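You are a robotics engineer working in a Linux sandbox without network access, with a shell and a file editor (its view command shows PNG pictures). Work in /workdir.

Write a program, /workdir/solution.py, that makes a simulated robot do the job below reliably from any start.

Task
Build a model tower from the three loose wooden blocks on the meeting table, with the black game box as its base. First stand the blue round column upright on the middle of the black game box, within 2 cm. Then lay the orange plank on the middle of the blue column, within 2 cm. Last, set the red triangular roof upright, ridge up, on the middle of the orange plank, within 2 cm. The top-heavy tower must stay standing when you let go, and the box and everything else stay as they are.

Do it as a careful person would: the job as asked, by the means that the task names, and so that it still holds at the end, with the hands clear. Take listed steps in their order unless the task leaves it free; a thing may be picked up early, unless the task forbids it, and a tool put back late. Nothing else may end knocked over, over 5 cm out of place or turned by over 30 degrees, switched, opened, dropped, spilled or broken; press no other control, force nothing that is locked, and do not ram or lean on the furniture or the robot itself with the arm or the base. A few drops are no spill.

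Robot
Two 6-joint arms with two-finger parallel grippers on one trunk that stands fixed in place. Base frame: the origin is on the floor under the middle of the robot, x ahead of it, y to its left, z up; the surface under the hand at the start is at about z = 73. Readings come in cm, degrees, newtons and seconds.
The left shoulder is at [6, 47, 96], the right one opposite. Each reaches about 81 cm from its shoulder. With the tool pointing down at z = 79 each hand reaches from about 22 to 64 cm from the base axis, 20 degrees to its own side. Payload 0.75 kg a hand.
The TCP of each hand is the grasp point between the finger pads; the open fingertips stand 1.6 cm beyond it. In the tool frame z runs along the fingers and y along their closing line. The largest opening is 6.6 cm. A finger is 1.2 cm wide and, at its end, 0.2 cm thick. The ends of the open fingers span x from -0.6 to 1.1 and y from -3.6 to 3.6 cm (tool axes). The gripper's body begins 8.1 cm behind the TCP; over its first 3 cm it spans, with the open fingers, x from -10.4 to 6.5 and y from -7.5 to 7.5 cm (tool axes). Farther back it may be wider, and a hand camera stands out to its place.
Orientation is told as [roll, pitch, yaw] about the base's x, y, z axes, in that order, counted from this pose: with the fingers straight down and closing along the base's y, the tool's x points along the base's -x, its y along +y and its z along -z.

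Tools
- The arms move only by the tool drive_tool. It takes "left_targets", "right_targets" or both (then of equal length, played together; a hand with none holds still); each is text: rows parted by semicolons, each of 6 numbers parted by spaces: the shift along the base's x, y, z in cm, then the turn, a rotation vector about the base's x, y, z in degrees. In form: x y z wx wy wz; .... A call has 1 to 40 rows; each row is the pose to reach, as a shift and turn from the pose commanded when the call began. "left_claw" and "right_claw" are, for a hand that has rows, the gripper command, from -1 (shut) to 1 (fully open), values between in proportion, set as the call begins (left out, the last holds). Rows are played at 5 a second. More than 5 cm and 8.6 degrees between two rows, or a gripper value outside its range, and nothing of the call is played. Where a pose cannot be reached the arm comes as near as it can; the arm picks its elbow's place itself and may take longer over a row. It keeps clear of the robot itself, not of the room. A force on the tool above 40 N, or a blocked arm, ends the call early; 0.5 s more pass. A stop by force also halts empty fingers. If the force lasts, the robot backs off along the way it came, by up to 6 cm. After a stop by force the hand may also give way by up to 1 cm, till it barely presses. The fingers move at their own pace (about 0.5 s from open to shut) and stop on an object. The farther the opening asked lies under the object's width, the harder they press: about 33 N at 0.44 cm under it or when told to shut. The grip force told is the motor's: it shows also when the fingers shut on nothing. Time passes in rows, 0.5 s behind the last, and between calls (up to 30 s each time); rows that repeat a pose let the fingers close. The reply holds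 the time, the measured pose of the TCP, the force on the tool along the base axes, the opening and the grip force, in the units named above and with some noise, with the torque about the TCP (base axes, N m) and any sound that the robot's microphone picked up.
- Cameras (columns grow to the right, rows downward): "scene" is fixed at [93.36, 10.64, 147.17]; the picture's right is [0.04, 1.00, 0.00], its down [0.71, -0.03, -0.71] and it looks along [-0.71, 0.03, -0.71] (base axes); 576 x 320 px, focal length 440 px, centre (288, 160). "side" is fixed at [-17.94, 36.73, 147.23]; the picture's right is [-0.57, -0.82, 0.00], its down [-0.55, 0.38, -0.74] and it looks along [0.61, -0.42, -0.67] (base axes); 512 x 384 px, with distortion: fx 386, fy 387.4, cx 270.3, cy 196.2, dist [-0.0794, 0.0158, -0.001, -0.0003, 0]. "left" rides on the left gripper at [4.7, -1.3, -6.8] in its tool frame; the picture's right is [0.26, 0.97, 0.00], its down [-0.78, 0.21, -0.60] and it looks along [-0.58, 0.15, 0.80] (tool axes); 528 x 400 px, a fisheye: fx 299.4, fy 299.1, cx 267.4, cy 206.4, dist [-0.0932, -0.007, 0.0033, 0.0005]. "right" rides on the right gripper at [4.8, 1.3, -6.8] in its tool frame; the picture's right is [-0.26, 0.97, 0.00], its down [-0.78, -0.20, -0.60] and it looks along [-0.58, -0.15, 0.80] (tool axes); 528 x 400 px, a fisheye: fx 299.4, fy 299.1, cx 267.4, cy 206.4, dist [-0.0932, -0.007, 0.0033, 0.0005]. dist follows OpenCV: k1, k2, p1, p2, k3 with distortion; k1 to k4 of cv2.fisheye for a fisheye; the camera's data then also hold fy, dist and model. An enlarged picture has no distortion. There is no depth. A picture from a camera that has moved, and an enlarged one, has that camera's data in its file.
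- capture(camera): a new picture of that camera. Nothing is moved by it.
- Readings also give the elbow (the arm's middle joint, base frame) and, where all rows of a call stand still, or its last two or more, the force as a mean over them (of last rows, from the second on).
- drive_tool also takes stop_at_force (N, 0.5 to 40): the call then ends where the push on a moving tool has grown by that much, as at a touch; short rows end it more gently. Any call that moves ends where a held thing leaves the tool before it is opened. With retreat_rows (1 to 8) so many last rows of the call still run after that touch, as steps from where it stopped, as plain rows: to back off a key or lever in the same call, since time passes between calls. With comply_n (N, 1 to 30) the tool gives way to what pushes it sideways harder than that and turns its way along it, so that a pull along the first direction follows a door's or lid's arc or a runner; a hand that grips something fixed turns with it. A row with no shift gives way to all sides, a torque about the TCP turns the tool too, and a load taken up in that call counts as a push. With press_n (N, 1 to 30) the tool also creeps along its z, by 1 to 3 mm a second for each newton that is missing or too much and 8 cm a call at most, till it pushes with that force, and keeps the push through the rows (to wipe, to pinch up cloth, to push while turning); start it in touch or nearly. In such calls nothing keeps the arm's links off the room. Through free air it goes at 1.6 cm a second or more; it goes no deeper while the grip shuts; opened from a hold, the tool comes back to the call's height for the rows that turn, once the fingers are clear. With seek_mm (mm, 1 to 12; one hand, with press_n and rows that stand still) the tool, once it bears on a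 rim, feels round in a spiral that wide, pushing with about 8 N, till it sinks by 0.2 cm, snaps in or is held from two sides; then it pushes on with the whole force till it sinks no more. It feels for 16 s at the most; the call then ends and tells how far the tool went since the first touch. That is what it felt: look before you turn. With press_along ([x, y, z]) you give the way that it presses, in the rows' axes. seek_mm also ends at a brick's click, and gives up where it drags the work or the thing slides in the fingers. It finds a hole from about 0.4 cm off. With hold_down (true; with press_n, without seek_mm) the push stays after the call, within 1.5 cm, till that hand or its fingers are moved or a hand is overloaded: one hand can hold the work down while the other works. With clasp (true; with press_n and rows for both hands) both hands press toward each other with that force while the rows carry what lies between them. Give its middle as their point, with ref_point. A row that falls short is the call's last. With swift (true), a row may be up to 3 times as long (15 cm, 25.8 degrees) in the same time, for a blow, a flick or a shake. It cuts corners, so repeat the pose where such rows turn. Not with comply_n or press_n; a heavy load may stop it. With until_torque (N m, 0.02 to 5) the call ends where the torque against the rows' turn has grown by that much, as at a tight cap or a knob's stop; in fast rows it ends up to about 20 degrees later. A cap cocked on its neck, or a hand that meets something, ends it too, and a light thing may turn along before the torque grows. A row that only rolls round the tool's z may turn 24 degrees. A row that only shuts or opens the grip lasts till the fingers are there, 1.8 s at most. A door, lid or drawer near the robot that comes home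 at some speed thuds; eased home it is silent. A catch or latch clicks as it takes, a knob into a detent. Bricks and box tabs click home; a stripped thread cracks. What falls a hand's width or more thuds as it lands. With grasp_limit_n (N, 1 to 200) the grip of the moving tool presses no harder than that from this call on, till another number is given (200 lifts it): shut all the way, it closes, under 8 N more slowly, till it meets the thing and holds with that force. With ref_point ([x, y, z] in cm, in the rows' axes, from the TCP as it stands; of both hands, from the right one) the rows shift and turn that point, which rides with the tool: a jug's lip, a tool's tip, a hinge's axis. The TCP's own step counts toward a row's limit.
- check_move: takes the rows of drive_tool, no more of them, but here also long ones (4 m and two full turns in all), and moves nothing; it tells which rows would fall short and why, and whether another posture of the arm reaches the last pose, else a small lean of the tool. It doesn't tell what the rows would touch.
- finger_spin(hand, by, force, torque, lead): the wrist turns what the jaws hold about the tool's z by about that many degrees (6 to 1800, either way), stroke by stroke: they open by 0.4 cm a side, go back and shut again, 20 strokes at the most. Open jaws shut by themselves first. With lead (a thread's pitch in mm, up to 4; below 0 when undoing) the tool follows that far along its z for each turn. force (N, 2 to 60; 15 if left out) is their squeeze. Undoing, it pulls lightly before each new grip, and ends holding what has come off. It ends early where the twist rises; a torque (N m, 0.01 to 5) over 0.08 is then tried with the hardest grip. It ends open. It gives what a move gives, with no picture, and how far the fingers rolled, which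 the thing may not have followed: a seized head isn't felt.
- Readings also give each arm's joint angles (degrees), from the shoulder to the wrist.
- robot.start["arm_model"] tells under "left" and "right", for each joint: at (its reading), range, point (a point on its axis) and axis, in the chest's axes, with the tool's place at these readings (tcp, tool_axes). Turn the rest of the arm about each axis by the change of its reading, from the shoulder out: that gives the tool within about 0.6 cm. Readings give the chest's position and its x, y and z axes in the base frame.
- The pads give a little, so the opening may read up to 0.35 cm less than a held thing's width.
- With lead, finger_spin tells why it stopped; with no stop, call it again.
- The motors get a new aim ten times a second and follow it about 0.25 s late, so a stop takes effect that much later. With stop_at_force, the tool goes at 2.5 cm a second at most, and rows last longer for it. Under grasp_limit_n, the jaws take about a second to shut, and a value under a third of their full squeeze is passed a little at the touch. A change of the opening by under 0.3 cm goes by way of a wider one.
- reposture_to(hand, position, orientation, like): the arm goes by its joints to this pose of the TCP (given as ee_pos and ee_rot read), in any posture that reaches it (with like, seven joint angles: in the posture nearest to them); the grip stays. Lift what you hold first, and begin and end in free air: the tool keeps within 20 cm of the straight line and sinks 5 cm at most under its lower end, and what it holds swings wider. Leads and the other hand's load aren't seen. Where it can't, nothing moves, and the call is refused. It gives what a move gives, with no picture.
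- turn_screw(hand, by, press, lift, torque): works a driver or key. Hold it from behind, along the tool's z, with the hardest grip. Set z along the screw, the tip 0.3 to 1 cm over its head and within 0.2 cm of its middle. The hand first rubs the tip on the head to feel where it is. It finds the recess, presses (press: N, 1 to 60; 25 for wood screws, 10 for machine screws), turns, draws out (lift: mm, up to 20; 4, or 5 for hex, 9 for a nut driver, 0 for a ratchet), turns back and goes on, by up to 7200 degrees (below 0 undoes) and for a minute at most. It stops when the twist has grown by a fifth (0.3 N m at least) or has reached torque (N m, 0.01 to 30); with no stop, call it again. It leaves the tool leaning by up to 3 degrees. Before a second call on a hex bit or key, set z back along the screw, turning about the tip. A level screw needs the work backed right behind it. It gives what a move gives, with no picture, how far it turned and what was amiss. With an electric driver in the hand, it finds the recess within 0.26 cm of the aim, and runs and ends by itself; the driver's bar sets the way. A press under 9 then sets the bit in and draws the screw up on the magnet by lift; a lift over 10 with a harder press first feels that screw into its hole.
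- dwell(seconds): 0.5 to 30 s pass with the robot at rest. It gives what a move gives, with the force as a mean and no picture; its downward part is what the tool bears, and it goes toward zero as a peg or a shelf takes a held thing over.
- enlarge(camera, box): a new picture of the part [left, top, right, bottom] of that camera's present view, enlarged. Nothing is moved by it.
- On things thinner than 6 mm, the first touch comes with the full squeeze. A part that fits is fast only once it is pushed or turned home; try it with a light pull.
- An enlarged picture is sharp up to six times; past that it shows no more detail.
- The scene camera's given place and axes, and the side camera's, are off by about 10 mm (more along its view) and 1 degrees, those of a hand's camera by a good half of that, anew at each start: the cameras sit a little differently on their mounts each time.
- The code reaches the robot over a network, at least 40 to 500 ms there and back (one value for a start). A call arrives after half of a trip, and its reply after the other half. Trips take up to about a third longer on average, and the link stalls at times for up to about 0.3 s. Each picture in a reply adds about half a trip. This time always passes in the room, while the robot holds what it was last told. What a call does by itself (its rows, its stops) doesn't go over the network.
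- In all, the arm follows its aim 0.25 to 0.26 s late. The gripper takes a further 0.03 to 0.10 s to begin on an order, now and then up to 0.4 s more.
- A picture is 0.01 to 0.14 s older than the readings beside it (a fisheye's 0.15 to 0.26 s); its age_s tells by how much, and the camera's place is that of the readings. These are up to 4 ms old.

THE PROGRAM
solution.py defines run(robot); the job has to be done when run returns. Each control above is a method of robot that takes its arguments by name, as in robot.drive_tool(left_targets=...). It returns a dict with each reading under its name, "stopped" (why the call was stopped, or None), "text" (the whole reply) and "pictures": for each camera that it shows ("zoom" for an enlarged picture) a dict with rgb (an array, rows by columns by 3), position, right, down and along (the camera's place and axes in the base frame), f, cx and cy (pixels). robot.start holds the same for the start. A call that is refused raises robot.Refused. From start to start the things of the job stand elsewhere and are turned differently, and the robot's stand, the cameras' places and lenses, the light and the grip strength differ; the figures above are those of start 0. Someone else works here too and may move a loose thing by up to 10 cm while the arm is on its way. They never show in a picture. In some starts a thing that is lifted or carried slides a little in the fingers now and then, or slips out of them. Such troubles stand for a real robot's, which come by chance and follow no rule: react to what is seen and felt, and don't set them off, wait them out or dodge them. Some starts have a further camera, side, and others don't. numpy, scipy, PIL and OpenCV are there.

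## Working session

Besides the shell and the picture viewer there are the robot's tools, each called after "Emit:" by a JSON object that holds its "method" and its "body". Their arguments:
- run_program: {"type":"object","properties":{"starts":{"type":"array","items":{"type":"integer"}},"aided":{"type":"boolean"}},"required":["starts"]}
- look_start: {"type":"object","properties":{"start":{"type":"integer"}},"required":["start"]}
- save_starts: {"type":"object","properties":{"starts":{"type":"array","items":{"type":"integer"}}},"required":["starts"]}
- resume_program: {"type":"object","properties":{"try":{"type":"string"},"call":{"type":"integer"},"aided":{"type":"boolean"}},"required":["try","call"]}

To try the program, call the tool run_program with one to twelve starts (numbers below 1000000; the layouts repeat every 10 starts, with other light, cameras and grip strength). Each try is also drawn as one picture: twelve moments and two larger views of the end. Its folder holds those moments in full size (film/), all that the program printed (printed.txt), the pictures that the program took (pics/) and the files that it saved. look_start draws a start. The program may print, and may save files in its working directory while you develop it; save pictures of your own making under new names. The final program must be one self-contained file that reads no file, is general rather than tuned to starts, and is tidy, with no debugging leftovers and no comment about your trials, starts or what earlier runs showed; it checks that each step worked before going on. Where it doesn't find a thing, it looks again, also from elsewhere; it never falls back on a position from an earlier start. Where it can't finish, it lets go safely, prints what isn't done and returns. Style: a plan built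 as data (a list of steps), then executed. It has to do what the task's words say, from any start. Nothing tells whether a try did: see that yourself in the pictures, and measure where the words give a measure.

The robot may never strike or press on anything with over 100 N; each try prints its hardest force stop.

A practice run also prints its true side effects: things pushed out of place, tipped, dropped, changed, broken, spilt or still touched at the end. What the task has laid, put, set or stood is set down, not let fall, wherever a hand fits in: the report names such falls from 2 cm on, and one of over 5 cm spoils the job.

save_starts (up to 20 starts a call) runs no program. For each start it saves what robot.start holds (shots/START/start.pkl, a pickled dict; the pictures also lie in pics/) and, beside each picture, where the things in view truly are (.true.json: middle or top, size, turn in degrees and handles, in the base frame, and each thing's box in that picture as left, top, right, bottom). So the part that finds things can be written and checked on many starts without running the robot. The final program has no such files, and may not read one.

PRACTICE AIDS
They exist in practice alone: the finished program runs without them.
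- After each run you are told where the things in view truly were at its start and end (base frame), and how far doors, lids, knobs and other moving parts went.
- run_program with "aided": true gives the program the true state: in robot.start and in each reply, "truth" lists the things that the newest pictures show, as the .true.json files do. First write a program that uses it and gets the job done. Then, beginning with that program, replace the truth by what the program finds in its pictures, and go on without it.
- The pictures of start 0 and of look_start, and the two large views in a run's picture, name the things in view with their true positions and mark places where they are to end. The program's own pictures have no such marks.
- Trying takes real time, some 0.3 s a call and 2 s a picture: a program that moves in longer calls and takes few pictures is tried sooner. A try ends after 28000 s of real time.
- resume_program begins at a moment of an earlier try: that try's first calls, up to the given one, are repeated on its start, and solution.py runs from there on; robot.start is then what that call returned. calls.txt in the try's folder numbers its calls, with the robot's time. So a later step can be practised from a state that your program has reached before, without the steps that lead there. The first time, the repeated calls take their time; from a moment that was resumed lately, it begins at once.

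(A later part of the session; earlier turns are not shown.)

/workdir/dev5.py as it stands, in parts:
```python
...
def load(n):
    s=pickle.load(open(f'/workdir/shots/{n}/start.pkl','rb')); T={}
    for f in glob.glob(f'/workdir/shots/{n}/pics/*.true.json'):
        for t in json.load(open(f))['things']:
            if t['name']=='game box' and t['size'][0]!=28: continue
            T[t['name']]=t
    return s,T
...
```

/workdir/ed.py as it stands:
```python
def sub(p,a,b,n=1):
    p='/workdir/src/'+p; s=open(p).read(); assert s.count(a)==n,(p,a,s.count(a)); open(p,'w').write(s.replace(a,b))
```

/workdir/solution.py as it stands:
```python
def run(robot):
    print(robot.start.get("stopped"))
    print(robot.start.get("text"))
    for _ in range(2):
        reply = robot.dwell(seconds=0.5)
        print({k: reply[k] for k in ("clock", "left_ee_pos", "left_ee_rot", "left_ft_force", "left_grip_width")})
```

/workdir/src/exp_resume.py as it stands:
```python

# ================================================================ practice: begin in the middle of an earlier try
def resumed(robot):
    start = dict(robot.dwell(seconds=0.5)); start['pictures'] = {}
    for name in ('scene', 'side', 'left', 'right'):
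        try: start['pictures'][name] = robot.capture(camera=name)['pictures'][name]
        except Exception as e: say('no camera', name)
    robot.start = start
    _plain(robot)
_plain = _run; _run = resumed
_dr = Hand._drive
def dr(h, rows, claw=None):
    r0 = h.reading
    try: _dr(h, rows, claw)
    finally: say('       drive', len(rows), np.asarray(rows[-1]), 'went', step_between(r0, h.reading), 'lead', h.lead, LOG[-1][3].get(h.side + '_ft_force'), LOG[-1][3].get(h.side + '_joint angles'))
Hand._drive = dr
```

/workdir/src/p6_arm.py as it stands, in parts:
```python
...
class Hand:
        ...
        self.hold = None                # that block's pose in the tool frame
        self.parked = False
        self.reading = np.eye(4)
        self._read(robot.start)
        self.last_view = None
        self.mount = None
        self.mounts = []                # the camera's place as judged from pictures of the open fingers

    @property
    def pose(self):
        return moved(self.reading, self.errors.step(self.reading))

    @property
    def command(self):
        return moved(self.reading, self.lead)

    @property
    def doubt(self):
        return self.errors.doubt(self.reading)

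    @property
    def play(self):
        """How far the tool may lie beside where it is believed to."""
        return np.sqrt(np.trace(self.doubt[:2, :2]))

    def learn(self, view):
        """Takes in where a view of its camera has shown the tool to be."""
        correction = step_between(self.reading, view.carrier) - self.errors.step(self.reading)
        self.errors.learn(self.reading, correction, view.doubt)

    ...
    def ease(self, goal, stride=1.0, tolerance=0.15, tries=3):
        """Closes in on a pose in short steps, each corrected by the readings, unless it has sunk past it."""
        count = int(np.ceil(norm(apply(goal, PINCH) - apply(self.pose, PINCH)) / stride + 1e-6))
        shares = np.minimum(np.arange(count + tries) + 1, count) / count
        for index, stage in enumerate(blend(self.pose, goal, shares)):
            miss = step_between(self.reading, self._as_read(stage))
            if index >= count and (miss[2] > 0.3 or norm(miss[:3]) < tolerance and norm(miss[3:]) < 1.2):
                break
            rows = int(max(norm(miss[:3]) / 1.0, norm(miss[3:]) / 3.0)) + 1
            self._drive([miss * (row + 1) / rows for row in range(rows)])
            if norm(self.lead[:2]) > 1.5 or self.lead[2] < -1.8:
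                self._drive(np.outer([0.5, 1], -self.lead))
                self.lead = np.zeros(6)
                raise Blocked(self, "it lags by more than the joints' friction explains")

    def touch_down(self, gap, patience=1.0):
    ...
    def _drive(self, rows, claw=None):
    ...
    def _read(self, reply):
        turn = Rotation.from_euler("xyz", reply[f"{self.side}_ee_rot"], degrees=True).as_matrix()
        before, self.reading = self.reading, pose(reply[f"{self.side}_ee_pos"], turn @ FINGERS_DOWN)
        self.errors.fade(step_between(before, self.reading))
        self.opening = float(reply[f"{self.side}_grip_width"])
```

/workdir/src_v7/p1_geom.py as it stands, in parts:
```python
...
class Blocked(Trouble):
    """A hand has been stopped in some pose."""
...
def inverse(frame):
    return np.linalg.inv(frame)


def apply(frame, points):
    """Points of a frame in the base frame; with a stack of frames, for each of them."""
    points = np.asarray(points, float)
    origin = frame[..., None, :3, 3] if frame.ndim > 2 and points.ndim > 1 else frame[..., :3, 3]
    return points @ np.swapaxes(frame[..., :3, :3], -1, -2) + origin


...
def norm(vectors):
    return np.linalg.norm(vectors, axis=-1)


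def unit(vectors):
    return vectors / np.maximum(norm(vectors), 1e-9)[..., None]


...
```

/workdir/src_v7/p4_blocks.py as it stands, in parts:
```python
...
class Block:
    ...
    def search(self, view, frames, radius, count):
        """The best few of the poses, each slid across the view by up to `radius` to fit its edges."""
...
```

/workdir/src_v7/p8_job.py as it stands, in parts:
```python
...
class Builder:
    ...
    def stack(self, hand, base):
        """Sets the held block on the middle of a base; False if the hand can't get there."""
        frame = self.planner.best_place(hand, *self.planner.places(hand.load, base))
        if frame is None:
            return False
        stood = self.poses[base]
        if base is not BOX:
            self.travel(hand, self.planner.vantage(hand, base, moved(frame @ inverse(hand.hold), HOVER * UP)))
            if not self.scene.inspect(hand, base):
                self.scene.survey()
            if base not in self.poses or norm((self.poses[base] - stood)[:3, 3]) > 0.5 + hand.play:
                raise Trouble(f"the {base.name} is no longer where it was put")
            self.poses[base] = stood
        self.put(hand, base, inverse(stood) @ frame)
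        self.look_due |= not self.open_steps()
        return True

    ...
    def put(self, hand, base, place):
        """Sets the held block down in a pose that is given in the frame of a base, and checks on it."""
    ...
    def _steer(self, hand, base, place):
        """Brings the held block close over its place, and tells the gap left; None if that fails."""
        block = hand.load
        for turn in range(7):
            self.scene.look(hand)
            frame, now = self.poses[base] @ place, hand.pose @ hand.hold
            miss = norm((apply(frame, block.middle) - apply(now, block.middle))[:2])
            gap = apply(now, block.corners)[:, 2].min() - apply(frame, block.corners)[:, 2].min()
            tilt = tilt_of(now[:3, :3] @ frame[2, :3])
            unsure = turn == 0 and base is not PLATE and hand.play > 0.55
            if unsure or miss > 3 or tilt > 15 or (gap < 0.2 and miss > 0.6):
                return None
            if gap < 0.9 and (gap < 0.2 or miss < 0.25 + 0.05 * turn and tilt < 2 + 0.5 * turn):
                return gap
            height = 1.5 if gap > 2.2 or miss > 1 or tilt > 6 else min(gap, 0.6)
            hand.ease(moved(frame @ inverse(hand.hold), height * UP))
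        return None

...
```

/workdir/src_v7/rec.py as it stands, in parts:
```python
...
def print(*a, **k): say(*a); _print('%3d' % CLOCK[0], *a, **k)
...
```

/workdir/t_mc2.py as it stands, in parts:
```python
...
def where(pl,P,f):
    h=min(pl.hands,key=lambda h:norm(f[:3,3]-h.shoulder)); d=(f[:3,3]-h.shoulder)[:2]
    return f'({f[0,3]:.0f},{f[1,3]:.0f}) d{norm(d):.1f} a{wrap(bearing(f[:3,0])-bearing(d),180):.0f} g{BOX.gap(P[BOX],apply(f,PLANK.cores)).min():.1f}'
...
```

```bash
cd /workdir && cp final_v7_backup.txt solution.py && cat > t_lead3.py <<'E'
import pickle,glob,sys,numpy as np
from solution import *
np.set_printoptions(precision=2,suppress=True,linewidth=200)
A=[];names=[]
for f in sorted(glob.glob('runs/*/log.pkl')):
    if int(f.split('/')[1][:3])<14 or '035' in f or '036' in f: continue
    try: L=pickle.load(open(f,'rb'))
    except Exception: continue
    st=L[0][1]; cmd={s:np.array(st[s+'_ee_pos'],float) for s in('left','right')}; reset={s:0 for s in cmd}; R=[]
    for e in L:
        if e[0]=='call' and e[1]=='drive_tool':
            s='left' if 'left_targets' in e[2] else 'right'
            rows=np.array([r.split() for r in e[2][s+'_targets'].split(';')],float)
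            cmd[s]=cmd[s]+rows[-1,:3]; p=np.array(e[3][s+'_ee_pos'])
            if e[3]['stopped'] or 'out of reach' in e[3]['text'] or 'press_n' in e[2]: cmd[s]=p.copy(); reset[s]=1
            ease=len(rows)<=3 and np.linalg.norm(rows[-1,:3])<2.6 and abs(rows[-1,3:]).sum()>0
            F=np.array(e[3][s+'_ft_force']);M=np.array(e[3][s+'_wrist_torque']);el=np.array(e[3][s+'_elbow'])
            sh=np.array([6,47*(1 if s=='left' else -1),96.])
            lev=unit(np.cross(UP,el-sh))
            turn = Rotation.from_euler("xyz", e[3][f"{s}_ee_rot"], degrees=True).as_matrix()
            w=apply(pose(p,turn@FINGERS_DOWN),WRIST); lev=unit(np.cross(UP,w-sh))
            ms=np.cross(p-sh,F)/100+M; me=np.cross(p-el,F)/100+M
            R.append([*(cmd[s]-p),*F,reset[s],ease,ms[2],ms@lev,me@lev,np.linalg.norm(M)])
    R=np.array(R); A.append(R); names.append(f.split('/')[1])
    r=R[(R[:,7]==1)] if len(R) else []
    if len(r): print(f.split('/')[1],'R' if R[:,6].max() else ' ',len(r),'xy %.2f z %.2f  Fz %.1f  t1 %.1f..%.1f t2 %.1f..%.1f t3 %.1f..%.1f M %.2f'%(np.hypot(r[:,0],r[:,1]).max(),r[:,2].min(),r[:,5].max(),r[:,8].min(),r[:,8].max(),r[:,9].min(),r[:,9].max(),r[:,10].min(),r[:,10].max(),r[:,11].max()))
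pickle.dump((names,A),open('/tmp/lead3.pkl','wb'))
E
python t_lead3.py
```

```text
014_start12 R 133 xy 0.84 z -0.76  Fz 8.1  t1 -2.1..3.2 t2 -4.6..4.4 t3 -7.1..7.8 M 0.56
014_start21   56 xy 0.55 z -0.96  Fz 6.7  t1 -1.7..3.4 t2 -4.5..2.7 t3 -3.6..6.4 M 0.45
014_start25   63 xy 0.78 z -1.05  Fz 6.3  t1 -0.8..2.8 t2 -3.3..2.3 t3 -7.1..5.7 M 0.49
014_start60   56 xy 0.70 z -1.08  Fz 6.8  t1 -2.3..2.9 t2 -4.3..3.1 t3 -7.2..7.0 M 0.43
014_start69 R 86 xy 0.88 z -1.02  Fz 6.7  t1 -1.3..2.0 t2 -3.8..5.8 t3 -3.4..5.2 M 0.38
014_start73   68 xy 0.97 z -0.57  Fz 6.7  t1 -2.8..2.7 t2 -5.1..2.4 t3 -6.2..6.8 M 0.54
014_start74   70 xy 0.63 z -0.75  Fz 6.5  t1 -1.4..0.9 t2 -3.1..1.1 t3 -3.0..5.1 M 0.38
014_start76   70 xy 0.77 z -0.68  Fz 7.3  t1 -2.6..2.8 t2 -3.8..3.2 t3 -4.6..6.3 M 0.53
014_start77   71 xy 0.62 z -0.36  Fz 6.3  t1 -2.2..1.2 t2 -3.5..2.8 t3 -4.5..6.3 M 0.44
014_start78   61 xy 0.78 z -0.88  Fz 8.8  t1 -2.2..1.9 t2 -4.2..2.5 t3 -3.6..6.4 M 0.43
018_start106 R 45 xy 0.82 z -0.19  Fz 6.7  t1 -2.0..1.8 t2 -4.1..2.4 t3 -3.0..5.7 M 0.51
019_start56   22 xy 1.16 z -0.34  Fz 6.5  t1 -1.8..1.0 t2 -4.8..3.4 t3 -7.3..5.8 M 0.51
020_start105   29 xy 2.03 z -2.31  Fz 8.5  t1 -5.0..0.4 t2 -3.2..3.3 t3 -4.4..3.7 M 1.11
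021_start82 R 59 xy 1.77 z -0.41  Fz 5.6  t1 -4.3..2.0 t2 -4.5..4.5 t3 -7.2..7.8 M 1.04
021_start83   45 xy 2.18 z -0.17  Fz 6.9  t1 -5.3..0.8 t2 -5.7..3.0 t3 -8.0..7.8 M 1.40
021_start86   27 xy 1.16 z -0.28  Fz 6.1  t1 -3.2..0.9 t2 -4.5..4.2 t3 -7.7..6.3 M 0.51
022_start80   77 xy 0.81 z -1.12  Fz 6.0  t1 -0.9..1.3 t2 -4.0..2.0 t3 -6.4..6.3 M 0.44
022_start81   57 xy 0.76 z -0.76  Fz 8.3  t1 -2.0..1.8 t2 -4.2..1.8 t3 -6.2..6.3 M 0.49
022_start85   93 xy 0.80 z -1.10  Fz 6.3  t1 -1.8..1.5 t2 -3.7..3.1 t3 -6.0..6.3 M 0.50
022_start89 R 187 xy 3.74 z -5.71  Fz 37.0  t1 -1.2..7.4 t2 -22.8..1.7 t3 -16.0..5.6 M 2.21
023_start89   93 xy 0.73 z -1.10  Fz 7.0  t1 -1.2..2.9 t2 -3.7..2.1 t3 -3.1..5.8 M 0.38
024_start90   74 xy 0.71 z -1.00  Fz 7.0  t1 -1.2..0.9 t2 -4.6..5.4 t3 -4.1..7.0 M 0.45
024_start91   63 xy 0.75 z -1.01  Fz 7.2  t1 -1.7..2.9 t2 -5.3..3.4 t3 -7.8..7.7 M 0.48
024_start92   102 xy 1.22 z -0.84  Fz 11.0  t1 -4.7..2.2 t2 -4.8..4.2 t3 -6.4..6.4 M 0.49
024_start93   68 xy 0.69 z -0.64  Fz 6.9  t1 -3.1..2.8 t2 -4.4..3.2 t3 -3.9..7.2 M 0.46
024_start94   59 xy 0.70 z -0.80  Fz 7.0  t1 -1.6..1.9 t2 -2.8..1.8 t3 -3.4..4.5 M 0.38
024_start95   67 xy 0.74 z -1.15  Fz 6.9  t1 -1.7..1.7 t2 -4.3..2.9 t3 -6.6..6.8 M 0.49
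024_start96 R 73 xy 0.71 z -0.85  Fz 6.6  t1 -1.4..2.9 t2 -3.8..2.2 t3 -3.5..5.5 M 0.55
024_start97   70 xy 0.90 z -0.46  Fz 6.2  t1 -2.6..3.3 t2 -3.6..2.0 t3 -5.4..5.9 M 0.73
024_start98   65 xy 0.63 z -0.81  Fz 7.5  t1 -1.8..1.1 t2 -4.4..2.2 t3 -3.9..6.1 M 0.43
024_start99   66 xy 0.68 z -1.14  Fz 7.0  t1 -1.0..1.9 t2 -3.5..5.4 t3 -2.9..4.6 M 0.38
029_start133   98 xy 0.66 z -0.52  Fz 7.9  t1 -2.9..3.4 t2 -4.5..3.0 t3 -4.1..7.0 M 0.46
030_start122   62 xy 1.21 z -0.84  Fz 7.5  t1 -1.9..3.6 t2 -4.9..3.9 t3 -6.7..7.0 M 0.56
030_start130 R 96 xy 1.00 z -0.99  Fz 6.5  t1 -2.1..2.7 t2 -3.8..3.3 t3 -7.1..7.1 M 0.54
030_start133   58 xy 0.66 z -0.56  Fz 7.1  t1 -2.8..2.9 t2 -4.2..2.3 t3 -4.0..6.7 M 0.46
030_start137 R 69 xy 0.94 z -0.53  Fz 6.8  t1 -2.9..3.5 t2 -3.4..1.9 t3 -5.4..5.7 M 0.45
034_start167   60 xy 0.78 z -0.42  Fz 7.3  t1 -3.3..3.7 t2 -3.5..1.8 t3 -5.0..5.8 M 0.46
```

```bash
cd /workdir && cat > /tmp/t_l4.py <<'E'
import pickle,numpy as np
np.set_printoptions(precision=2,suppress=True,linewidth=200)
names,A=pickle.load(open('/tmp/lead3.pkl','rb'))
for n,R in zip(names,A):
    if not len(R): continue
    xy=np.hypot(R[:,0],R[:,1])
    hit=(R[:,7]==1)&((xy>1.3)|(R[:,2]<-1.3)|(R[:,5]>10)|(R[:,11]>0.62))
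    if hit.any():
        print(n)
        idx=np.where(hit)[0][:14]
        for i in idx: print('   ',i,'xy %.2f z %.2f Fz %.1f M %.2f  t'%(xy[i],R[i,2],R[i,5],R[i,11]),R[i,8:11], 'v7' if xy[i]>1.5 or R[i,2]<-1.8 else '', 'new' if R[i,5]>15 or xy[i]>(1.5 if R[i,11]>.75 else 2.5) else '')
E
python /tmp/t_l4.py
```

```text
020_start105
    3 xy 0.43 z -2.20 Fz 4.2 M 0.38  t [-0.3  -2.19 -2.03] v7 
    4 xy 0.53 z -2.15 Fz 5.3 M 0.39  t [-0.6  -2.8  -2.36] v7 
    5 xy 0.62 z -2.06 Fz 5.0 M 0.31  t [-0.93 -2.58 -1.89] v7 
    6 xy 0.72 z -2.05 Fz 4.8 M 0.33  t [ 0.06 -2.5  -1.91] v7 
    7 xy 0.72 z -2.13 Fz 6.0 M 0.38  t [-0.76 -3.19 -2.38] v7 
    8 xy 0.54 z -2.21 Fz 5.0 M 0.33  t [-0.41 -2.79 -2.3 ] v7 
    9 xy 0.36 z -2.22 Fz 4.4 M 0.35  t [ 0.24 -2.45 -2.05] v7 
    10 xy 0.29 z -2.00 Fz 4.4 M 0.35  t [ 0.37 -0.58  2.17] v7 
    11 xy 0.36 z -1.86 Fz 3.8 M 0.40  t [0.27 0.16 3.09] v7 
    12 xy 0.59 z -2.19 Fz 3.9 M 0.38  t [-0.64 -2.16 -1.7 ] v7 
    13 xy 0.56 z -2.15 Fz 4.4 M 0.07  t [-0.25 -2.28 -1.12] v7 
    14 xy 0.47 z -2.31 Fz 5.0 M 0.36  t [ 0.09 -2.91 -2.28] v7 
    15 xy 0.27 z -2.14 Fz 3.8 M 0.37  t [ 0.33 -0.21  2.65] v7 
    16 xy 0.14 z -2.19 Fz 5.5 M 0.36  t [ 0.44 -2.03 -0.19] v7 
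021_start82
    26 xy 1.33 z 1.54 Fz -3.2 M 0.31  t [-0.23  3.31  3.4 ]  
    61 xy 0.93 z -0.17 Fz 4.2 M 0.74  t [-2.29  3.65  7.81]  
    62 xy 1.77 z -0.12 Fz 4.9 M 1.04  t [-4.35  3.42  7.82] v7 new
021_start83
    16 xy 1.31 z 1.28 Fz -0.8 M 0.31  t [-3.13 -3.74 -6.96]  
    48 xy 1.14 z 0.43 Fz 5.8 M 0.73  t [-2.05  2.2   7.39]  
    49 xy 2.18 z 0.48 Fz 6.9 M 1.40  t [-5.31  1.99  7.8 ] v7 new
022_start89
    43 xy 0.50 z -1.77 Fz 17.5 M 0.94  t [ 2.09 -6.43  0.82]  new
    44 xy 1.11 z -2.74 Fz 22.6 M 1.08  t [ 2.33 -9.52 -1.13] v7 new
    45 xy 1.78 z -3.67 Fz 29.3 M 1.19  t [  3.33 -14.41  -5.37] v7 new
    46 xy 2.45 z -4.59 Fz 35.5 M 1.99  t [  5.53 -17.32  -6.01] v7 new
    60 xy 0.66 z -1.75 Fz 16.1 M 0.49  t [ 2.95 -5.29  1.55]  new
    61 xy 1.31 z -2.61 Fz 19.8 M 1.17  t [ 3.07 -8.23 -0.69] v7 new
    62 xy 1.97 z -3.45 Fz 24.0 M 1.12  t [  3.7  -12.46  -5.62] v7 new
    63 xy 2.63 z -4.28 Fz 29.0 M 1.60  t [  5.73 -15.22  -6.87] v7 new
    64 xy 2.90 z -4.67 Fz 30.3 M 1.83  t [  7.12 -13.41  -2.5 ] v7 new
    79 xy 0.61 z -1.75 Fz 15.2 M 0.92  t [ 2.72 -4.98  1.8 ]  new
    80 xy 1.25 z -2.51 Fz 19.2 M 0.96  t [ 2.18 -9.   -2.65] v7 new
    81 xy 1.89 z -3.25 Fz 21.9 M 1.48  t [  2.74 -12.56  -6.88] v7 new
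    82 xy 2.53 z -3.99 Fz 26.4 M 1.58  t [  3.93 -15.71  -9.35] v7 new
    83 xy 3.06 z -4.71 Fz 30.5 M 2.05  t [  6.55 -14.95  -4.95] v7 new
024_start92
    80 xy 0.53 z 0.07 Fz 11.0 M 0.47  t [ 1.47 -3.89  0.75]  
024_start97
    46 xy 0.38 z 0.16 Fz 2.2 M 0.73  t [-1.12 -0.57  0.77]  
```

```bash
cd /workdir && awk '{printf "%s%s ", (NR%10==1? "\n" $1 "@" $2 ":" : ""), ($4=="drive_tool"?"D":($4=="dwell"?"w":"c"))}' runs/033_start167/calls.txt | tail -32; ls runs/033_start167/pics | tail -60 | tr '\n' ' '
```

```text
51@97.3:D w c D D D D D D D 
61@106.5:D w c D D w c D D D 
71@116.7:D w c D w c D D D D 
81@130.1:D D D D D w c D D D 
91@138.9:w c D w c D D D c c 
101@157.7:w c w c D w c D D D 
111@187.6:c c w c w c D w c D 
121@199.8:D D c c w c w c D w 
131@213.7:c D D D c c w c w c 
141@229.3:D w c D D D c c w c 
151@240.3:w c D w c D D D D D 
161@253.3:D D D w c D D D w c 
171@262.5:D D D c c w c w c D 
181@294.5:w c c c D D D D D D 
191@302.7:D D D w c D D D D w 
201@310.8:c D w c D w c D w c 
211@325.8:D D D D w c D w c D 
221@334.5:D D D D D w c D w c 
231@363.2:D D D D D D D D w c 
241@372.1:D D D w c D w c D D 
251@388.0:w c D w c D D w c D 
261@400.3:w c D D w c D w c D 
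271@416.5:D w c D D D D D w c 
281@425.1:D w c D D D D D D D 
291@433.3:D D D w c D c c w c 
301@446.1:w c D w c D D D D D 
311@460.9:D D D D D w c D D D 
321@469.6:D D D w c D w c D D 
331@479.0:w c D w c D w c D D 
341@493.4:D D D w c D D w c D 
351@501.5:D D D D w c D c c w 
361@513.5:c w c 271_left.json 271_left.png 274_left.json 274_left.png 279_left.json 279_left.png 282_left.json 282_left.png 286_left.json 286_left.png 289_left.json 289_left.png 293_left.json 293_left.png 297_left.json 297_left.png 301_left.json 301_left.png 308_left.json 308_left.png 311_left.json 311_left.png 324_left.json 324_left.png 326_scene.json 326_scene.png 327_side.json 327_side.png 329_left.json 329_left.png 331_right.json 331_right.png 334_left.json 334_left.png 346_left.json 346_left.png 355_left.json 355_left.png 358_left.json 358_left.png 362_left.json 362_left.png 365_left.json 365_left.png 368_left.json 368_left.png 376_left.json 376_left.png 380_left.json 380_left.png 387_left.json 387_left.png 389_scene.json 389_scene.png 390_side.json 390_side.png 392_left.json 392_left.png 394_right.json 394_right.png 
```

```bash
cd /workdir && python - <<'E'
import cv2,numpy as np
names=[271,274,279,282,286,289,293,297,301]
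ims=[cv2.putText(cv2.imread(f'runs/033_start167/pics/{n}_left.png'),str(n),(8,28),0,0.9,(0,255,255),2) for n in names]
cv2.imwrite('view/r167.png',np.vstack([np.hstack(ims[i:i+3]) for i in (0,3,6)]))
E
```

```text
(no output)
```

View /workdir/view/r167.png

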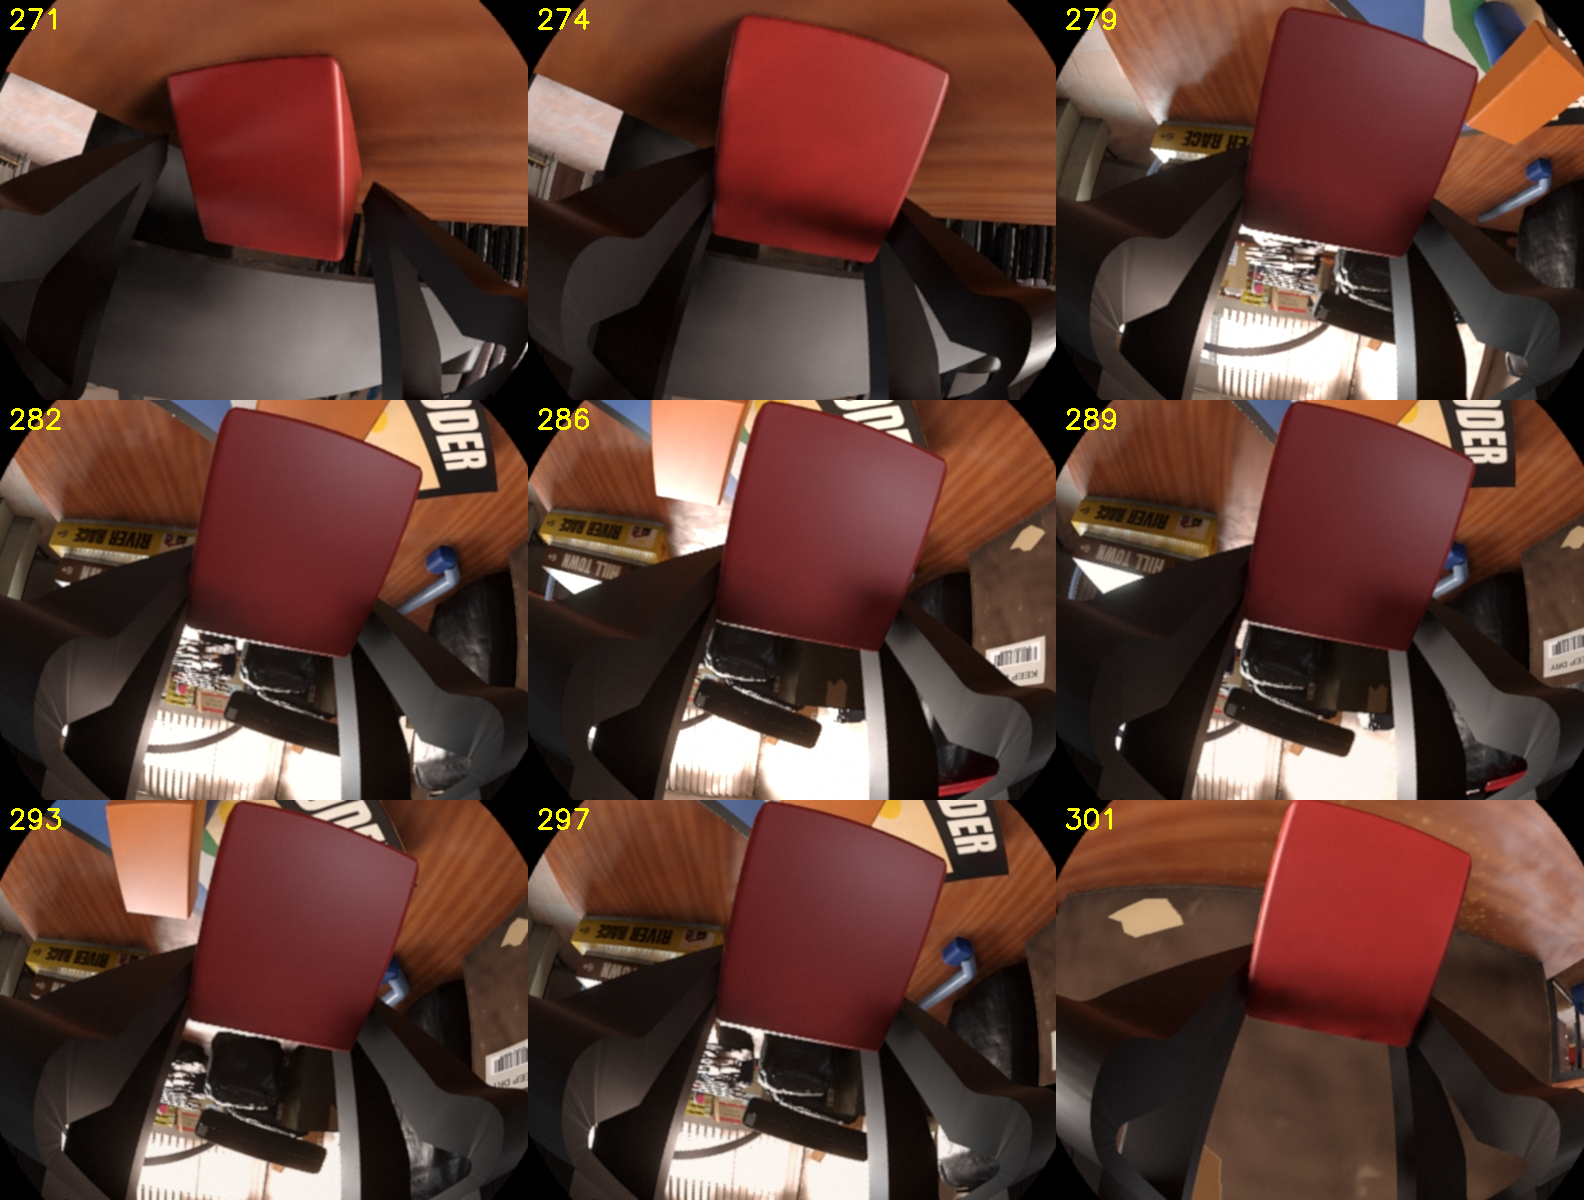

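```bash
cd /workdir && cat > t_lean.py <<'E'
import glob,re
rows=[]
for f in sorted(glob.glob('runs/*/dbg.txt')):
    if int(f.split('/')[1][:3])<14: continue
    L=open(f).read().split('\n')
    for i,l in enumerate(L):
        m=re.search(r'place \[ *([-\d.]+) +([-\d.]+) +([-\d.]+) *\] yaw (-?\d+) lean (-?\d+) d ([\d.]+)',l)
        if m and float(m[3])>77.5:
            sds=[];lid=[];err=None
            for k in L[i+1:]:
                if 'PUT' in k or 'Trouble' in k or 'touch_down' in k: break
                mm=re.search(r'look . lid (\S*).* sd ([\d.]+) load.*err(?:\(abs\))? \[ *([-\d.]+) +([-\d.]+)',k) or re.search(r'look . lid (\S*).* sd ([\d.]+) load',k)
                if mm:
                    sds.append(float(mm[2])); lid.append(mm[1])
                    if mm.lastindex>2: err=(float(mm[3])**2+float(mm[4])**2)**.5
            rows.append((int(m[5]),float(m[3]),f.split('/')[1],int(m[4]),float(m[6]),sds,lid[:2],None if err is None else round(err,2),'Trouble' in k))
for r in sorted(rows,key=lambda r:-r[0])[:45]: print(*r)
print(len(rows))
E
python t_lean.py; sed -n 1,60p src/p1_geom.py
```

```text
52 82.9 024_start92 -66 57.5 [0.4, 0.34, 0.23, 0.19] ['71/77', '70/72'] 0.14 False
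45 83.2 014_start78 -28 47.5 [0.22, 0.22, 0.15, 0.12] ['184/192', '172/177'] 0.33 False
44 79.4 014_start76 -36 55.5 [0.25, 0.14, 0.13] ['94/101', '66/74'] 0.11 False
43 82.9 030_start122 -56 59.0 [0.36, 0.3, 0.21] ['47/62', '71/72'] 0.16 False
43 85.4 034_start167 -26 48.2 [0.41, 0.37, 0.32, 0.28] ['55/60', '38/38'] 0.19 False
43 85.2 036_start167 -28 47.9 [0.41, 0.32, 0.26, 0.22] ['63/70', '49/51'] 0.03 False
39 79.8 014_start21 -45 55.3 [0.24, 0.1, 0.08] ['104/110', '123/127'] 0.23 False
38 79.6 022_start81 15 51.2 [0.13, 0.08, 0.07] ['150/152', '131/136'] 0.19 False
38 79.5 022_start89 -45 54.8 [0.17, 0.07, 0.06] ['167/174', '203/209'] 0.12 False
38 79.6 024_start91 15 50.9 [0.11, 0.08, 0.06] ['169/171', '156/157'] 0.15 False
38 85.5 024_start93 -39 52.2 [0.3, 0.35, 0.3, 0.27] ['76/76', '51/51'] 0.21 False
38 79.5 024_start99 -43 53.9 [0.18, 0.07, 0.06] ['138/144', '176/180'] 0.16 False
38 83.1 029_start133 -80 54.6 [0.35, 0.33, 0.25, 0.22] ['63/82', '31/33'] 0.32 False
38 85.2 029_start133 -70 53.7 [0.31, 0.46, 0.35, 0.28] ['45/47', ''] 0.08 False
37 79.6 014_start69 -43 53.9 [0.18, 0.09, 0.07] ['159/165', '191/197'] 0.18 False
37 83.0 014_start74 -16 39.5 [0.27, 0.24, 0.14, 0.12] ['137/153', '146/153'] 0.11 False
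37 79.5 023_start89 -64 54.7 [0.19, 0.07, 0.06] ['158/161', '180/184'] 0.13 False
37 83.4 023_start89 -63 57.4 [0.47, 0.5] ['32/35', ''] 0.23 True
37 83.5 023_start89 -63 57.4 [0.44, 0.52] ['38/42', ''] 0.19 True
37 83.5 023_start89 -63 57.4 [0.44, 0.52] ['40/42', ''] 0.27 True
37 83.2 024_start91 -45 58.1 [0.28, 0.25, 0.12, 0.09] ['130/143', '141/144'] 0.27 False
37 79.2 024_start92 72 46.7 [0.1, 0.08, 0.08] ['243/249', '211/219'] 0.14 False
37 79.6 024_start94 104 41.9 [0.16, 0.11, 0.09] ['109/110', '85/87'] 0.18 False
37 79.4 024_start96 -46 55.5 [0.26, 0.12, 0.1] ['111/116', '75/83'] 0.08 False
37 83.2 024_start96 -44 56.7 [0.26, 0.31, 0.25, 0.22] ['97/104', '88/89'] 0.4 False
37 83.1 029_start133 -30 52.8 [0.35, 0.49, 0.53] ['61/70', ''] 0.12 True
37 79.3 030_start122 73 46.1 [0.1, 0.08, 0.08] ['226/229', '194/202'] 0.08 False
36 83.1 014_start21 -45 56.5 [0.43, 0.41, 0.3, 0.19] ['29/32', '30/39'] 1.14 True
36 82.8 014_start76 -47 56.6 [0.27, 0.3, 0.21, 0.16] ['133/137', '93/94'] 0.17 False
36 85.4 030_start133 -41 53.6 [0.33, 0.47, 0.52, 0.4] ['35/35', ''] 0.16 False
36 85.3 030_start137 -36 49.7 [0.36, 0.32, 0.28, 0.24] ['27/30', '43/44'] 0.08 False
34 82.9 024_start98 9 41.2 [0.24, 0.18, 0.11] ['145/153', '193/199'] 0.32 False
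33 85.1 014_start73 -39 54.3 [0.29, 0.35, 0.33, 0.26] ['55/56', '58/58'] 0.21 False
33 82.8 024_start94 3 37.7 [0.24, 0.22, 0.15, 0.12] ['138/140', '167/173'] 0.23 False
32 85.2 024_start97 -45 51.8 [0.32, 0.31, 0.23, 0.19] ['75/78', '62/63'] 0.12 False
31 85.4 022_start81 73 53.9 [0.25, 0.47, 0.29, 0.23] ['124/132', ''] 0.32 False
31 79.2 029_start133 -41 54.2 [0.22, 0.14, 0.11] ['84/84', '67/68'] 0.11 False
30 83.3 014_start69 -53 56.1 [0.22, 0.28, 0.14, 0.11] ['122/127', '89/95'] 0.19 False
30 79.1 014_start73 -41 54.9 [0.23, 0.13, 0.12] ['90/92', '72/74'] 0.09 False
30 83.3 014_start73 -43 54.8 [0.26, 0.33, 0.25, 0.22] ['119/119', '46/47'] 0.2 False
30 79.7 014_start74 74 37.8 [0.13, 0.09, 0.08] ['157/159', '125/129'] 0.14 False
30 85.6 014_start77 -45 52.4 [0.37, 0.28, 0.2, 0.18] ['36/39', '56/58'] 0.07 False
30 79.5 014_start78 3 43.3 [0.1, 0.07, 0.07] ['288/294', '256/258'] 0.13 False
30 79.1 024_start93 -41 54.5 [0.2, 0.1, 0.09] ['117/120', '86/88'] 0.09 False
30 79.4 024_start98 2 43.1 [0.1, 0.07, 0.07] ['280/287', '245/250'] 0.17 False
106
"""Builds a tower on the black game box: blue column, orange plank, red roof.

The arms' readings are a few degrees off, so every grasp and every set-down is steered by the
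hand's own camera: the known shapes of the blocks and the print on the box's lid are fitted to
its pictures, which gives the true pose of the hand against the work.

Lengths are in cm, angles in degrees, poses are 4 x 4 matrices in the base frame.
"""
from collections import Counter
from contextlib import suppress
from copy import copy
from dataclasses import dataclass, replace
from itertools import product

import cv2
import numpy as np
from scipy.linalg import block_diag
from scipy.ndimage import (binary_fill_holes, distance_transform_edt, gaussian_filter, gaussian_filter1d,
                           map_coordinates)
from scipy.spatial import ConvexHull
from scipy.spatial.transform import Rotation

TABLE_Z = 73.0
BOX_SIZE = np.array([28.0, 19.0, 4.0])
LID_Z = TABLE_Z + BOX_SIZE[2]
WORK_MIDDLE = np.array([45.0, 0.0])
UP = np.array([0.0, 0.0, 1.0])
FINGERS_DOWN = np.diag([-1.0, 1.0, -1.0])
FIRM = (1e-3,) * 6                      # the slack of a pose that is taken as known


class Trouble(Exception):
    """A step did not work out; the message tells what was seen or felt."""

    most_repeats = 5                    # how often the same may happen before the job is given up


class Dropped(Trouble):
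    """A block has left the fingers at some place."""

    most_repeats = 12

    def __init__(self, block, place):
        super().__init__(f"the {block.name} is no longer between the fingers")
        self.block, self.place = block, place


class Blocked(Trouble):
    """A hand has been stopped in some pose."""

    def __init__(self, hand, reason):
        super().__init__(f"the {hand.side} arm was stopped: {reason}")
        self.tool = hand.pose


class Hopeless(Trouble):
    """A trouble that no further try would get round."""

    most_repeats = 1
```

```bash
cd /workdir && cat > /tmp/e.py <<'E'
from ed import sub
sub('p6_arm.py', '''            if norm(self.lead[:2]) > 1.5 or self.lead[2] < -1.8:
                self._drive(np.outer([0.5, 1], -self.lead))
                self.lead = np.zeros(6)
                raise Blocked(self, "it lags by more than the joints' friction explains")
''', '''            if self.push > 15 or norm(self.lead[:2]) > (1.5 if self.torque > 0.75 else 2.5):
                self._drive(np.outer([0.5, 1], -self.lead))
                raise Blocked(self, "it is held back by more than the joints' friction explains")
''')
sub('p6_arm.py', '''        self.opening = float(reply[f"{self.side}_grip_width"])
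''', '''        self.opening = float(reply[f"{self.side}_grip_width"])
        self.push = reply[f"{self.side}_ft_force"][2]
        self.torque = np.linalg.norm(reply[f"{self.side}_wrist_torque"])
''')
sub('p1_geom.py', '''    most_repeats = 5                    # how often''', '''    most_repeats = 7                    # how often''')
sub('p1_geom.py', '''    """A hand has been stopped in some pose."""

''', '''    """A hand has been stopped in some pose."""

    most_repeats = 5

''')
sub('p8_job.py', '''base is not PLATE and hand.play > 0.55
''', '''base is not PLATE and hand.play > 0.55 + 0.1 * self.setbacks
''')
sub('p8_job.py', '''        self.put(hand, base, inverse(stood) @ frame)
''', '''        self.put(hand, base, inverse(stood) @ frame)
        self.planner.unrest = 0.0
''')
E
PYTHONPATH=. python /tmp/e.py && diff -r src_v7 src; grep -n "def norm" -A3 src/p1_geom.py
```

```text
Only in src: exp_resume.py
diff -r src_v7/p1_geom.py src/p1_geom.py
35c35
<     most_repeats = 5                    # how often the same may happen before the job is given up
---
>     most_repeats = 7                    # how often the same may happen before the job is given up
49a50,51
> 
>     most_repeats = 5
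diff -r src_v7/p6_arm.py src/p6_arm.py
184c184
<             if norm(self.lead[:2]) > 1.5 or self.lead[2] < -1.8:
---
>             if self.push > 15 or norm(self.lead[:2]) > (1.5 if self.torque > 0.75 else 2.5):
186,187c186
<                 self.lead = np.zeros(6)
<                 raise Blocked(self, "it lags by more than the joints' friction explains")
---
>                 raise Blocked(self, "it is held back by more than the joints' friction explains")
256a256,257
>         self.push = reply[f"{self.side}_ft_force"][2]
>         self.torque = np.linalg.norm(reply[f"{self.side}_wrist_torque"])
diff -r src_v7/p8_job.py src/p8_job.py
332a333
>         self.planner.unrest = 0.0
379c380
<             unsure = turn == 0 and base is not PLATE and hand.play > 0.55
---
>             unsure = turn == 0 and base is not PLATE and hand.play > 0.55 + 0.1 * self.setbacks
108:def norm(vectors):
109-    return np.linalg.norm(vectors, axis=-1)
110-
111-
```

```bash
cd /workdir && cat > /tmp/e.py <<'E'
from ed import sub
sub('p6_arm.py', '''            if self.push > 15 or norm(self.lead[:2]) > (1.5 if self.torque > 0.75 else 2.5):
''', '''            if self.strained:
''')
sub('p6_arm.py', '''    def learn(self, view):
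        """Takes in where a view''', '''    @property
    def strained(self):
        """Whether the lag and the force both tell that the tool has met something below or beside it."""
        below, beside = -self.lead[2], norm(self.lead[:2])
        return (below > 1.1 and self.push > 14) or beside > (1.5 if self.torque > 0.75 else 2.5)

    def learn(self, view):
        """Takes in where a view''')
sub('p6_arm.py', '''        self.torque = np.linalg.norm(reply''', '''        self.torque = norm(reply''')
E
PYTHONPATH=. python /tmp/e.py && cat src/p[0-9]*.py src/rec.py src/exp_resume.py > solution.py && python -c "import solution" && awk 'length>110' src/p[0-9]*.py; cat src/p1_geom.py | sed -n 60,250p
```

```text
    most_repeats = 1


# ---------------------------------------------------------------- geometry

def rot(vector):
    return Rotation.from_rotvec(vector, degrees=True).as_matrix()


def turn_of(matrix):
    return Rotation.from_matrix(matrix).as_rotvec(degrees=True)


def pose(position=(0, 0, 0), axes=np.eye(3)):
    """One pose, or a stack of them."""
    stack = np.broadcast_shapes(np.shape(position)[:-1], np.shape(axes)[:-2])
    result = np.tile(np.eye(4), stack + (1, 1))
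    result[..., :3, :3], result[..., :3, 3] = axes, position
    return result


def inverse(frame):
    return np.linalg.inv(frame)


def apply(frame, points):
    """Points of a frame in the base frame; with a stack of frames, for each of them."""
    points = np.asarray(points, float)
    origin = frame[..., None, :3, 3] if frame.ndim > 2 and points.ndim > 1 else frame[..., :3, 3]
    return points @ np.swapaxes(frame[..., :3, :3], -1, -2) + origin


def moved(frame, step):
    """The frame shifted by step[:3] and turned about its own origin by step[3:]."""
    step = np.pad(np.asarray(step, float), (0, 6 - len(step)))
    return pose(frame[..., :3, 3] + step[:3], rot(step[3:]) @ frame[..., :3, :3])


def step_between(start, end):
    return np.r_[end[:3, 3] - start[:3, 3], turn_of(end[:3, :3] @ start[:3, :3].T)]


def doubt_of(slack):
    """The covariance of a pose that may be off by about this shift and turn."""
    return np.diag(np.square(slack))


def norm(vectors):
    return np.linalg.norm(vectors, axis=-1)


def unit(vectors):
    return vectors / np.maximum(norm(vectors), 1e-9)[..., None]


def wrap(angle, period=360.0):
    return (angle + period / 2) % period - period / 2


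def bearing(vector):
    return np.degrees(np.arctan2(vector[..., 1], vector[..., 0]))


def angle_about(axis, start, end):
    return np.degrees(np.arctan2(np.sum(np.cross(start, end) * axis, -1), np.sum(start * end, -1)))


def tilt_of(direction):
    return np.degrees(np.arccos(np.clip(direction[..., 2], -1, 1)))


def along_line(start, end, spacing, trim=0.0):
    """Evenly spread points of a segment, and its direction at each of them."""
    start, end = np.asarray(start, float), np.asarray(end, float)
    length, direction = norm(end - start), unit(end - start)
    count = max(1, round((length - 2 * trim) / spacing))
    marks = trim + (np.arange(count) + 0.5) / count * (length - 2 * trim)
    return start + marks[:, None] * direction, np.tile(direction, (count, 1))


# ---------------------------------------------------------------- pictures

class View:
    """A picture and its camera, which sits at `mount` on a `carrier` (a hand, or itself)."""

    def __init__(self, picture, carrier, doubt=doubt_of(FIRM), mount=np.eye(4)):
        self.rgb = cv2.GaussianBlur(picture["rgb"].astype(np.float32), (0, 0), 0.7)
        self.size = np.array(self.rgb.shape[1::-1])
        self.focal = np.array([picture["f"], picture.get("fy", picture["f"])], float)
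        self.centre = np.array([picture["cx"], picture["cy"]]) - 0.5
        self.dist = np.asarray(picture.get("dist", np.zeros(5)), float)
        self.fisheye = picture.get("model") == "fisheye"
        self.carrier, self.doubt, self.mount = carrier, doubt, mount
        self.dark_rim = np.zeros(self.rgb.shape[:2], bool)
        if self.fisheye:
            rows, columns = np.indices(self.dark_rim.shape)
            self.dark_rim = np.hypot(columns - self.centre[0], rows - self.centre[1]) > 0.93 * self.focal[0]
        self.fingers = np.zeros_like(self.dark_rim)     # pixels that show the camera's own fingers
        self.opening = 0.0                              # their gap, in which they hide nothing
        self.held = None                                # a block in the carrier, with its pose there
        self.screens = {}                               # poses of the blocks that may hide others

    @property
    def camera(self):
        return self.carrier @ self.mount

    def pixels(self, points):
        """Where points of the base frame fall; those out of the lens's field land far outside."""
        local = apply(inverse(self.camera), points)
        radius = np.maximum(norm(local[..., :2]), 1e-9)
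        angle = np.arctan2(radius, local[..., 2])
        if self.fisheye:
            flat = local[..., :2] * (self._fisheye_radius(np.minimum(angle, 1.7)) / radius)[..., None]
        else:
            flat = local[..., :2] * (np.tan(np.minimum(angle, 1.1)) / radius)[..., None]
            flat = self._distorted(flat)
        return flat * self.focal + self.centre

    def rays(self, pixels):
        """Directions in the base frame that the pixels look along."""
        seen = (np.asarray(pixels, float) - self.centre) / self.focal
        if self.fisheye:
            radius = np.maximum(norm(seen), 1e-9)
            angle = radius.copy()
            for _ in range(12):
                angle = np.minimum(angle + radius - self._fisheye_radius(angle), 1.5)
            flat = seen * (np.tan(angle) / radius)[..., None]
        else:
            flat = seen
            for _ in range(8):
                flat = flat + seen - self._distorted(flat)
        local = np.concatenate([flat, np.ones_like(flat[..., :1])], axis=-1)
        return unit(local) @ self.camera[:3, :3].T

    def on_level(self, pixels, height):
        """The points at that height which the pixels show."""
        rays, eye = self.rays(pixels), self.camera[:3, 3]
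        return eye + rays * ((height - eye[2]) / np.minimum(rays[..., 2], -1e-3))[..., None]

    def shows(self, pixels, points=None):
        """Whether the pixels, which are to show these points, lie in the picture and are not covered."""
        inside = np.all((pixels >= 1) & (pixels <= self.size - 2), axis=-1)
        column, row = np.moveaxis(np.clip(pixels + 0.5, 0, self.size - 1).astype(int), -1, 0)
        covered = self.fingers[row, column]
        if points is not None:
            covered = covered & (abs(apply(inverse(self.carrier), points)[..., 1]) > self.opening / 2 + 0.4)
        return inside & ~covered & ~self.dark_rim[row, column]

    def sees(self, points, shape=None):
        """Whether no known thing, other than their own shape, stands before the points."""
        clear = np.ones(points.shape[:-1], bool)
        held = {self.held[0]: self.carrier @ self.held[1]} if self.held else {}
        for block, frame in {**self.screens, **held}.items():
            if block is not shape:
                clear &= ~block.covers(frame, self.camera[:3, 3], points)
        return clear

    def scale(self, points):
        """Pixels per cm at these points."""
        return self.focal[0] / norm(points - self.camera[:3, 3])

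    def play(self, point):
        """By how many pixels a point may be off, given the doubt about the camera's place."""
        shift, turn = np.sqrt(np.diag(self.doubt).reshape(2, 3).mean(1))
        return shift * self.scale(point) + np.radians(turn) * self.focal[0]

    def sample(self, pixels, image=None):
        image = self.rgb if image is None else image
        where = [pixels[..., 1], pixels[..., 0]]
        if image.ndim == 2:
            return map_coordinates(image, where, order=1, mode="nearest")
        return np.stack([self.sample(pixels, image[..., c]) for c in range(image.shape[2])], -1)

    def _fisheye_radius(self, angle):
        return angle * np.polyval([*self.dist[3::-1], 1.0], angle ** 2)

    def _distorted(self, flat):
        k1, k2, p1, p2, k3 = self.dist
        x, y = flat[..., 0], flat[..., 1]
        r2 = x * x + y * y
        gain = np.polyval([k3, k2, k1, 1.0], r2)
        return np.stack([x * gain + 2 * p1 * x * y + p2 * (r2 + 2 * x * x),
                         y * gain + p1 * (r2 + 2 * y * y) + 2 * p2 * x * y], -1)


def told_pose(picture):
    axes = np.column_stack([picture["right"], picture["down"], picture["along"]])
    return pose(picture["position"], Rotation.from_matrix(axes).as_matrix())
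```

```bash
cd /workdir && sed -i "s|^    start = dict(robot.dwell(seconds=0.5)); start\['pictures'\] = {}|    robot.drive_tool(left_targets='0 0 0 0 0 0;0 0 0 0 0 0;0 0 0 0 0 0;0 0 0 0 0 0', left_claw=1)\n&|" src/exp_resume.py && cat src/p[0-9]*.py src/rec.py src/exp_resume.py > solution.py && python -c "import solution" && tail -18 solution.py
```

```text
        pickle.dump(LOG, open('log.pkl', 'wb')); open('dbg.txt', 'w').write('\n'.join(DBG) + '\n')

# ================================================================ practice: begin in the middle of an earlier try
def resumed(robot):
    robot.drive_tool(left_targets='0 0 0 0 0 0;0 0 0 0 0 0;0 0 0 0 0 0;0 0 0 0 0 0', left_claw=1)
    start = dict(robot.dwell(seconds=0.5)); start['pictures'] = {}
    for name in ('scene', 'side', 'left', 'right'):
        try: start['pictures'][name] = robot.capture(camera=name)['pictures'][name]
        except Exception as e: say('no camera', name)
    robot.start = start
    _plain(robot)
_plain = _run; _run = resumed
_dr = Hand._drive
def dr(h, rows, claw=None):
    r0 = h.reading
    try: _dr(h, rows, claw)
    finally: say('       drive', len(rows), np.asarray(rows[-1]), 'went', step_between(r0, h.reading), 'lead', h.lead, LOG[-1][3].get(h.side + '_ft_force'), LOG[-1][3].get(h.side + '_joint angles'))
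Hand._drive = dr
```

Emit:
{"method": "resume_program", "body": {"try": "033_start167", "call": 96}}

```text
start 167: the program ran to its end; ended at 601 s after 293 calls; force stops 0; side effects: none; picture: runs/038_start167/film.png
truly, at the start (base frame, cm): toy column middle [50.3, 32.6, 75.5], turned 63.0 degrees; game box middle [51.8, 4.6, 75.0], turned 14.0 degrees; toy plank middle [42.6, 33.4, 74.0], turned -135.0 degrees; toy roof middle [21.5, -3.0, 74.7], turned -135.0 degrees; torn carton front flap middle [54.7, 61.5, 96.6], turned to 100.0 degrees (shut 0.0, open 130.0); bag of wetsuits middle [72.7, 52.0, 91.3], turned -118.0 degrees; torn carton middle [72.7, 52.0, 83.0], turned -118.0 degrees
truly, at the end (base frame, cm): toy column middle [51.9, 3.9, 79.5], turned 95.0 degrees; game box middle [52.1, 3.8, 75.0], turned 12.0 degrees; toy plank middle [52.1, 3.6, 83.0], turned 167.0 degrees; toy roof middle [52.2, 3.5, 85.7], turned -23.0 degrees; torn carton front flap middle [54.7, 61.5, 96.6], turned to 100.0 degrees (shut 0.0, open 130.0)
truly, parts that move: torn carton front flap turns from 0 (shut) to 130 (open) degrees: 100 at the start, 100 to 100 on the way, 100 at the end
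 64 Trouble: the left arm was stopped: it is held back by more than the joints' friction explains.
143 Trouble: the left arm was stopped: it is held back by more than the joints' friction explains.
228 Trouble: the red roof is no longer between the fingers.
236 The box has been moved.
```

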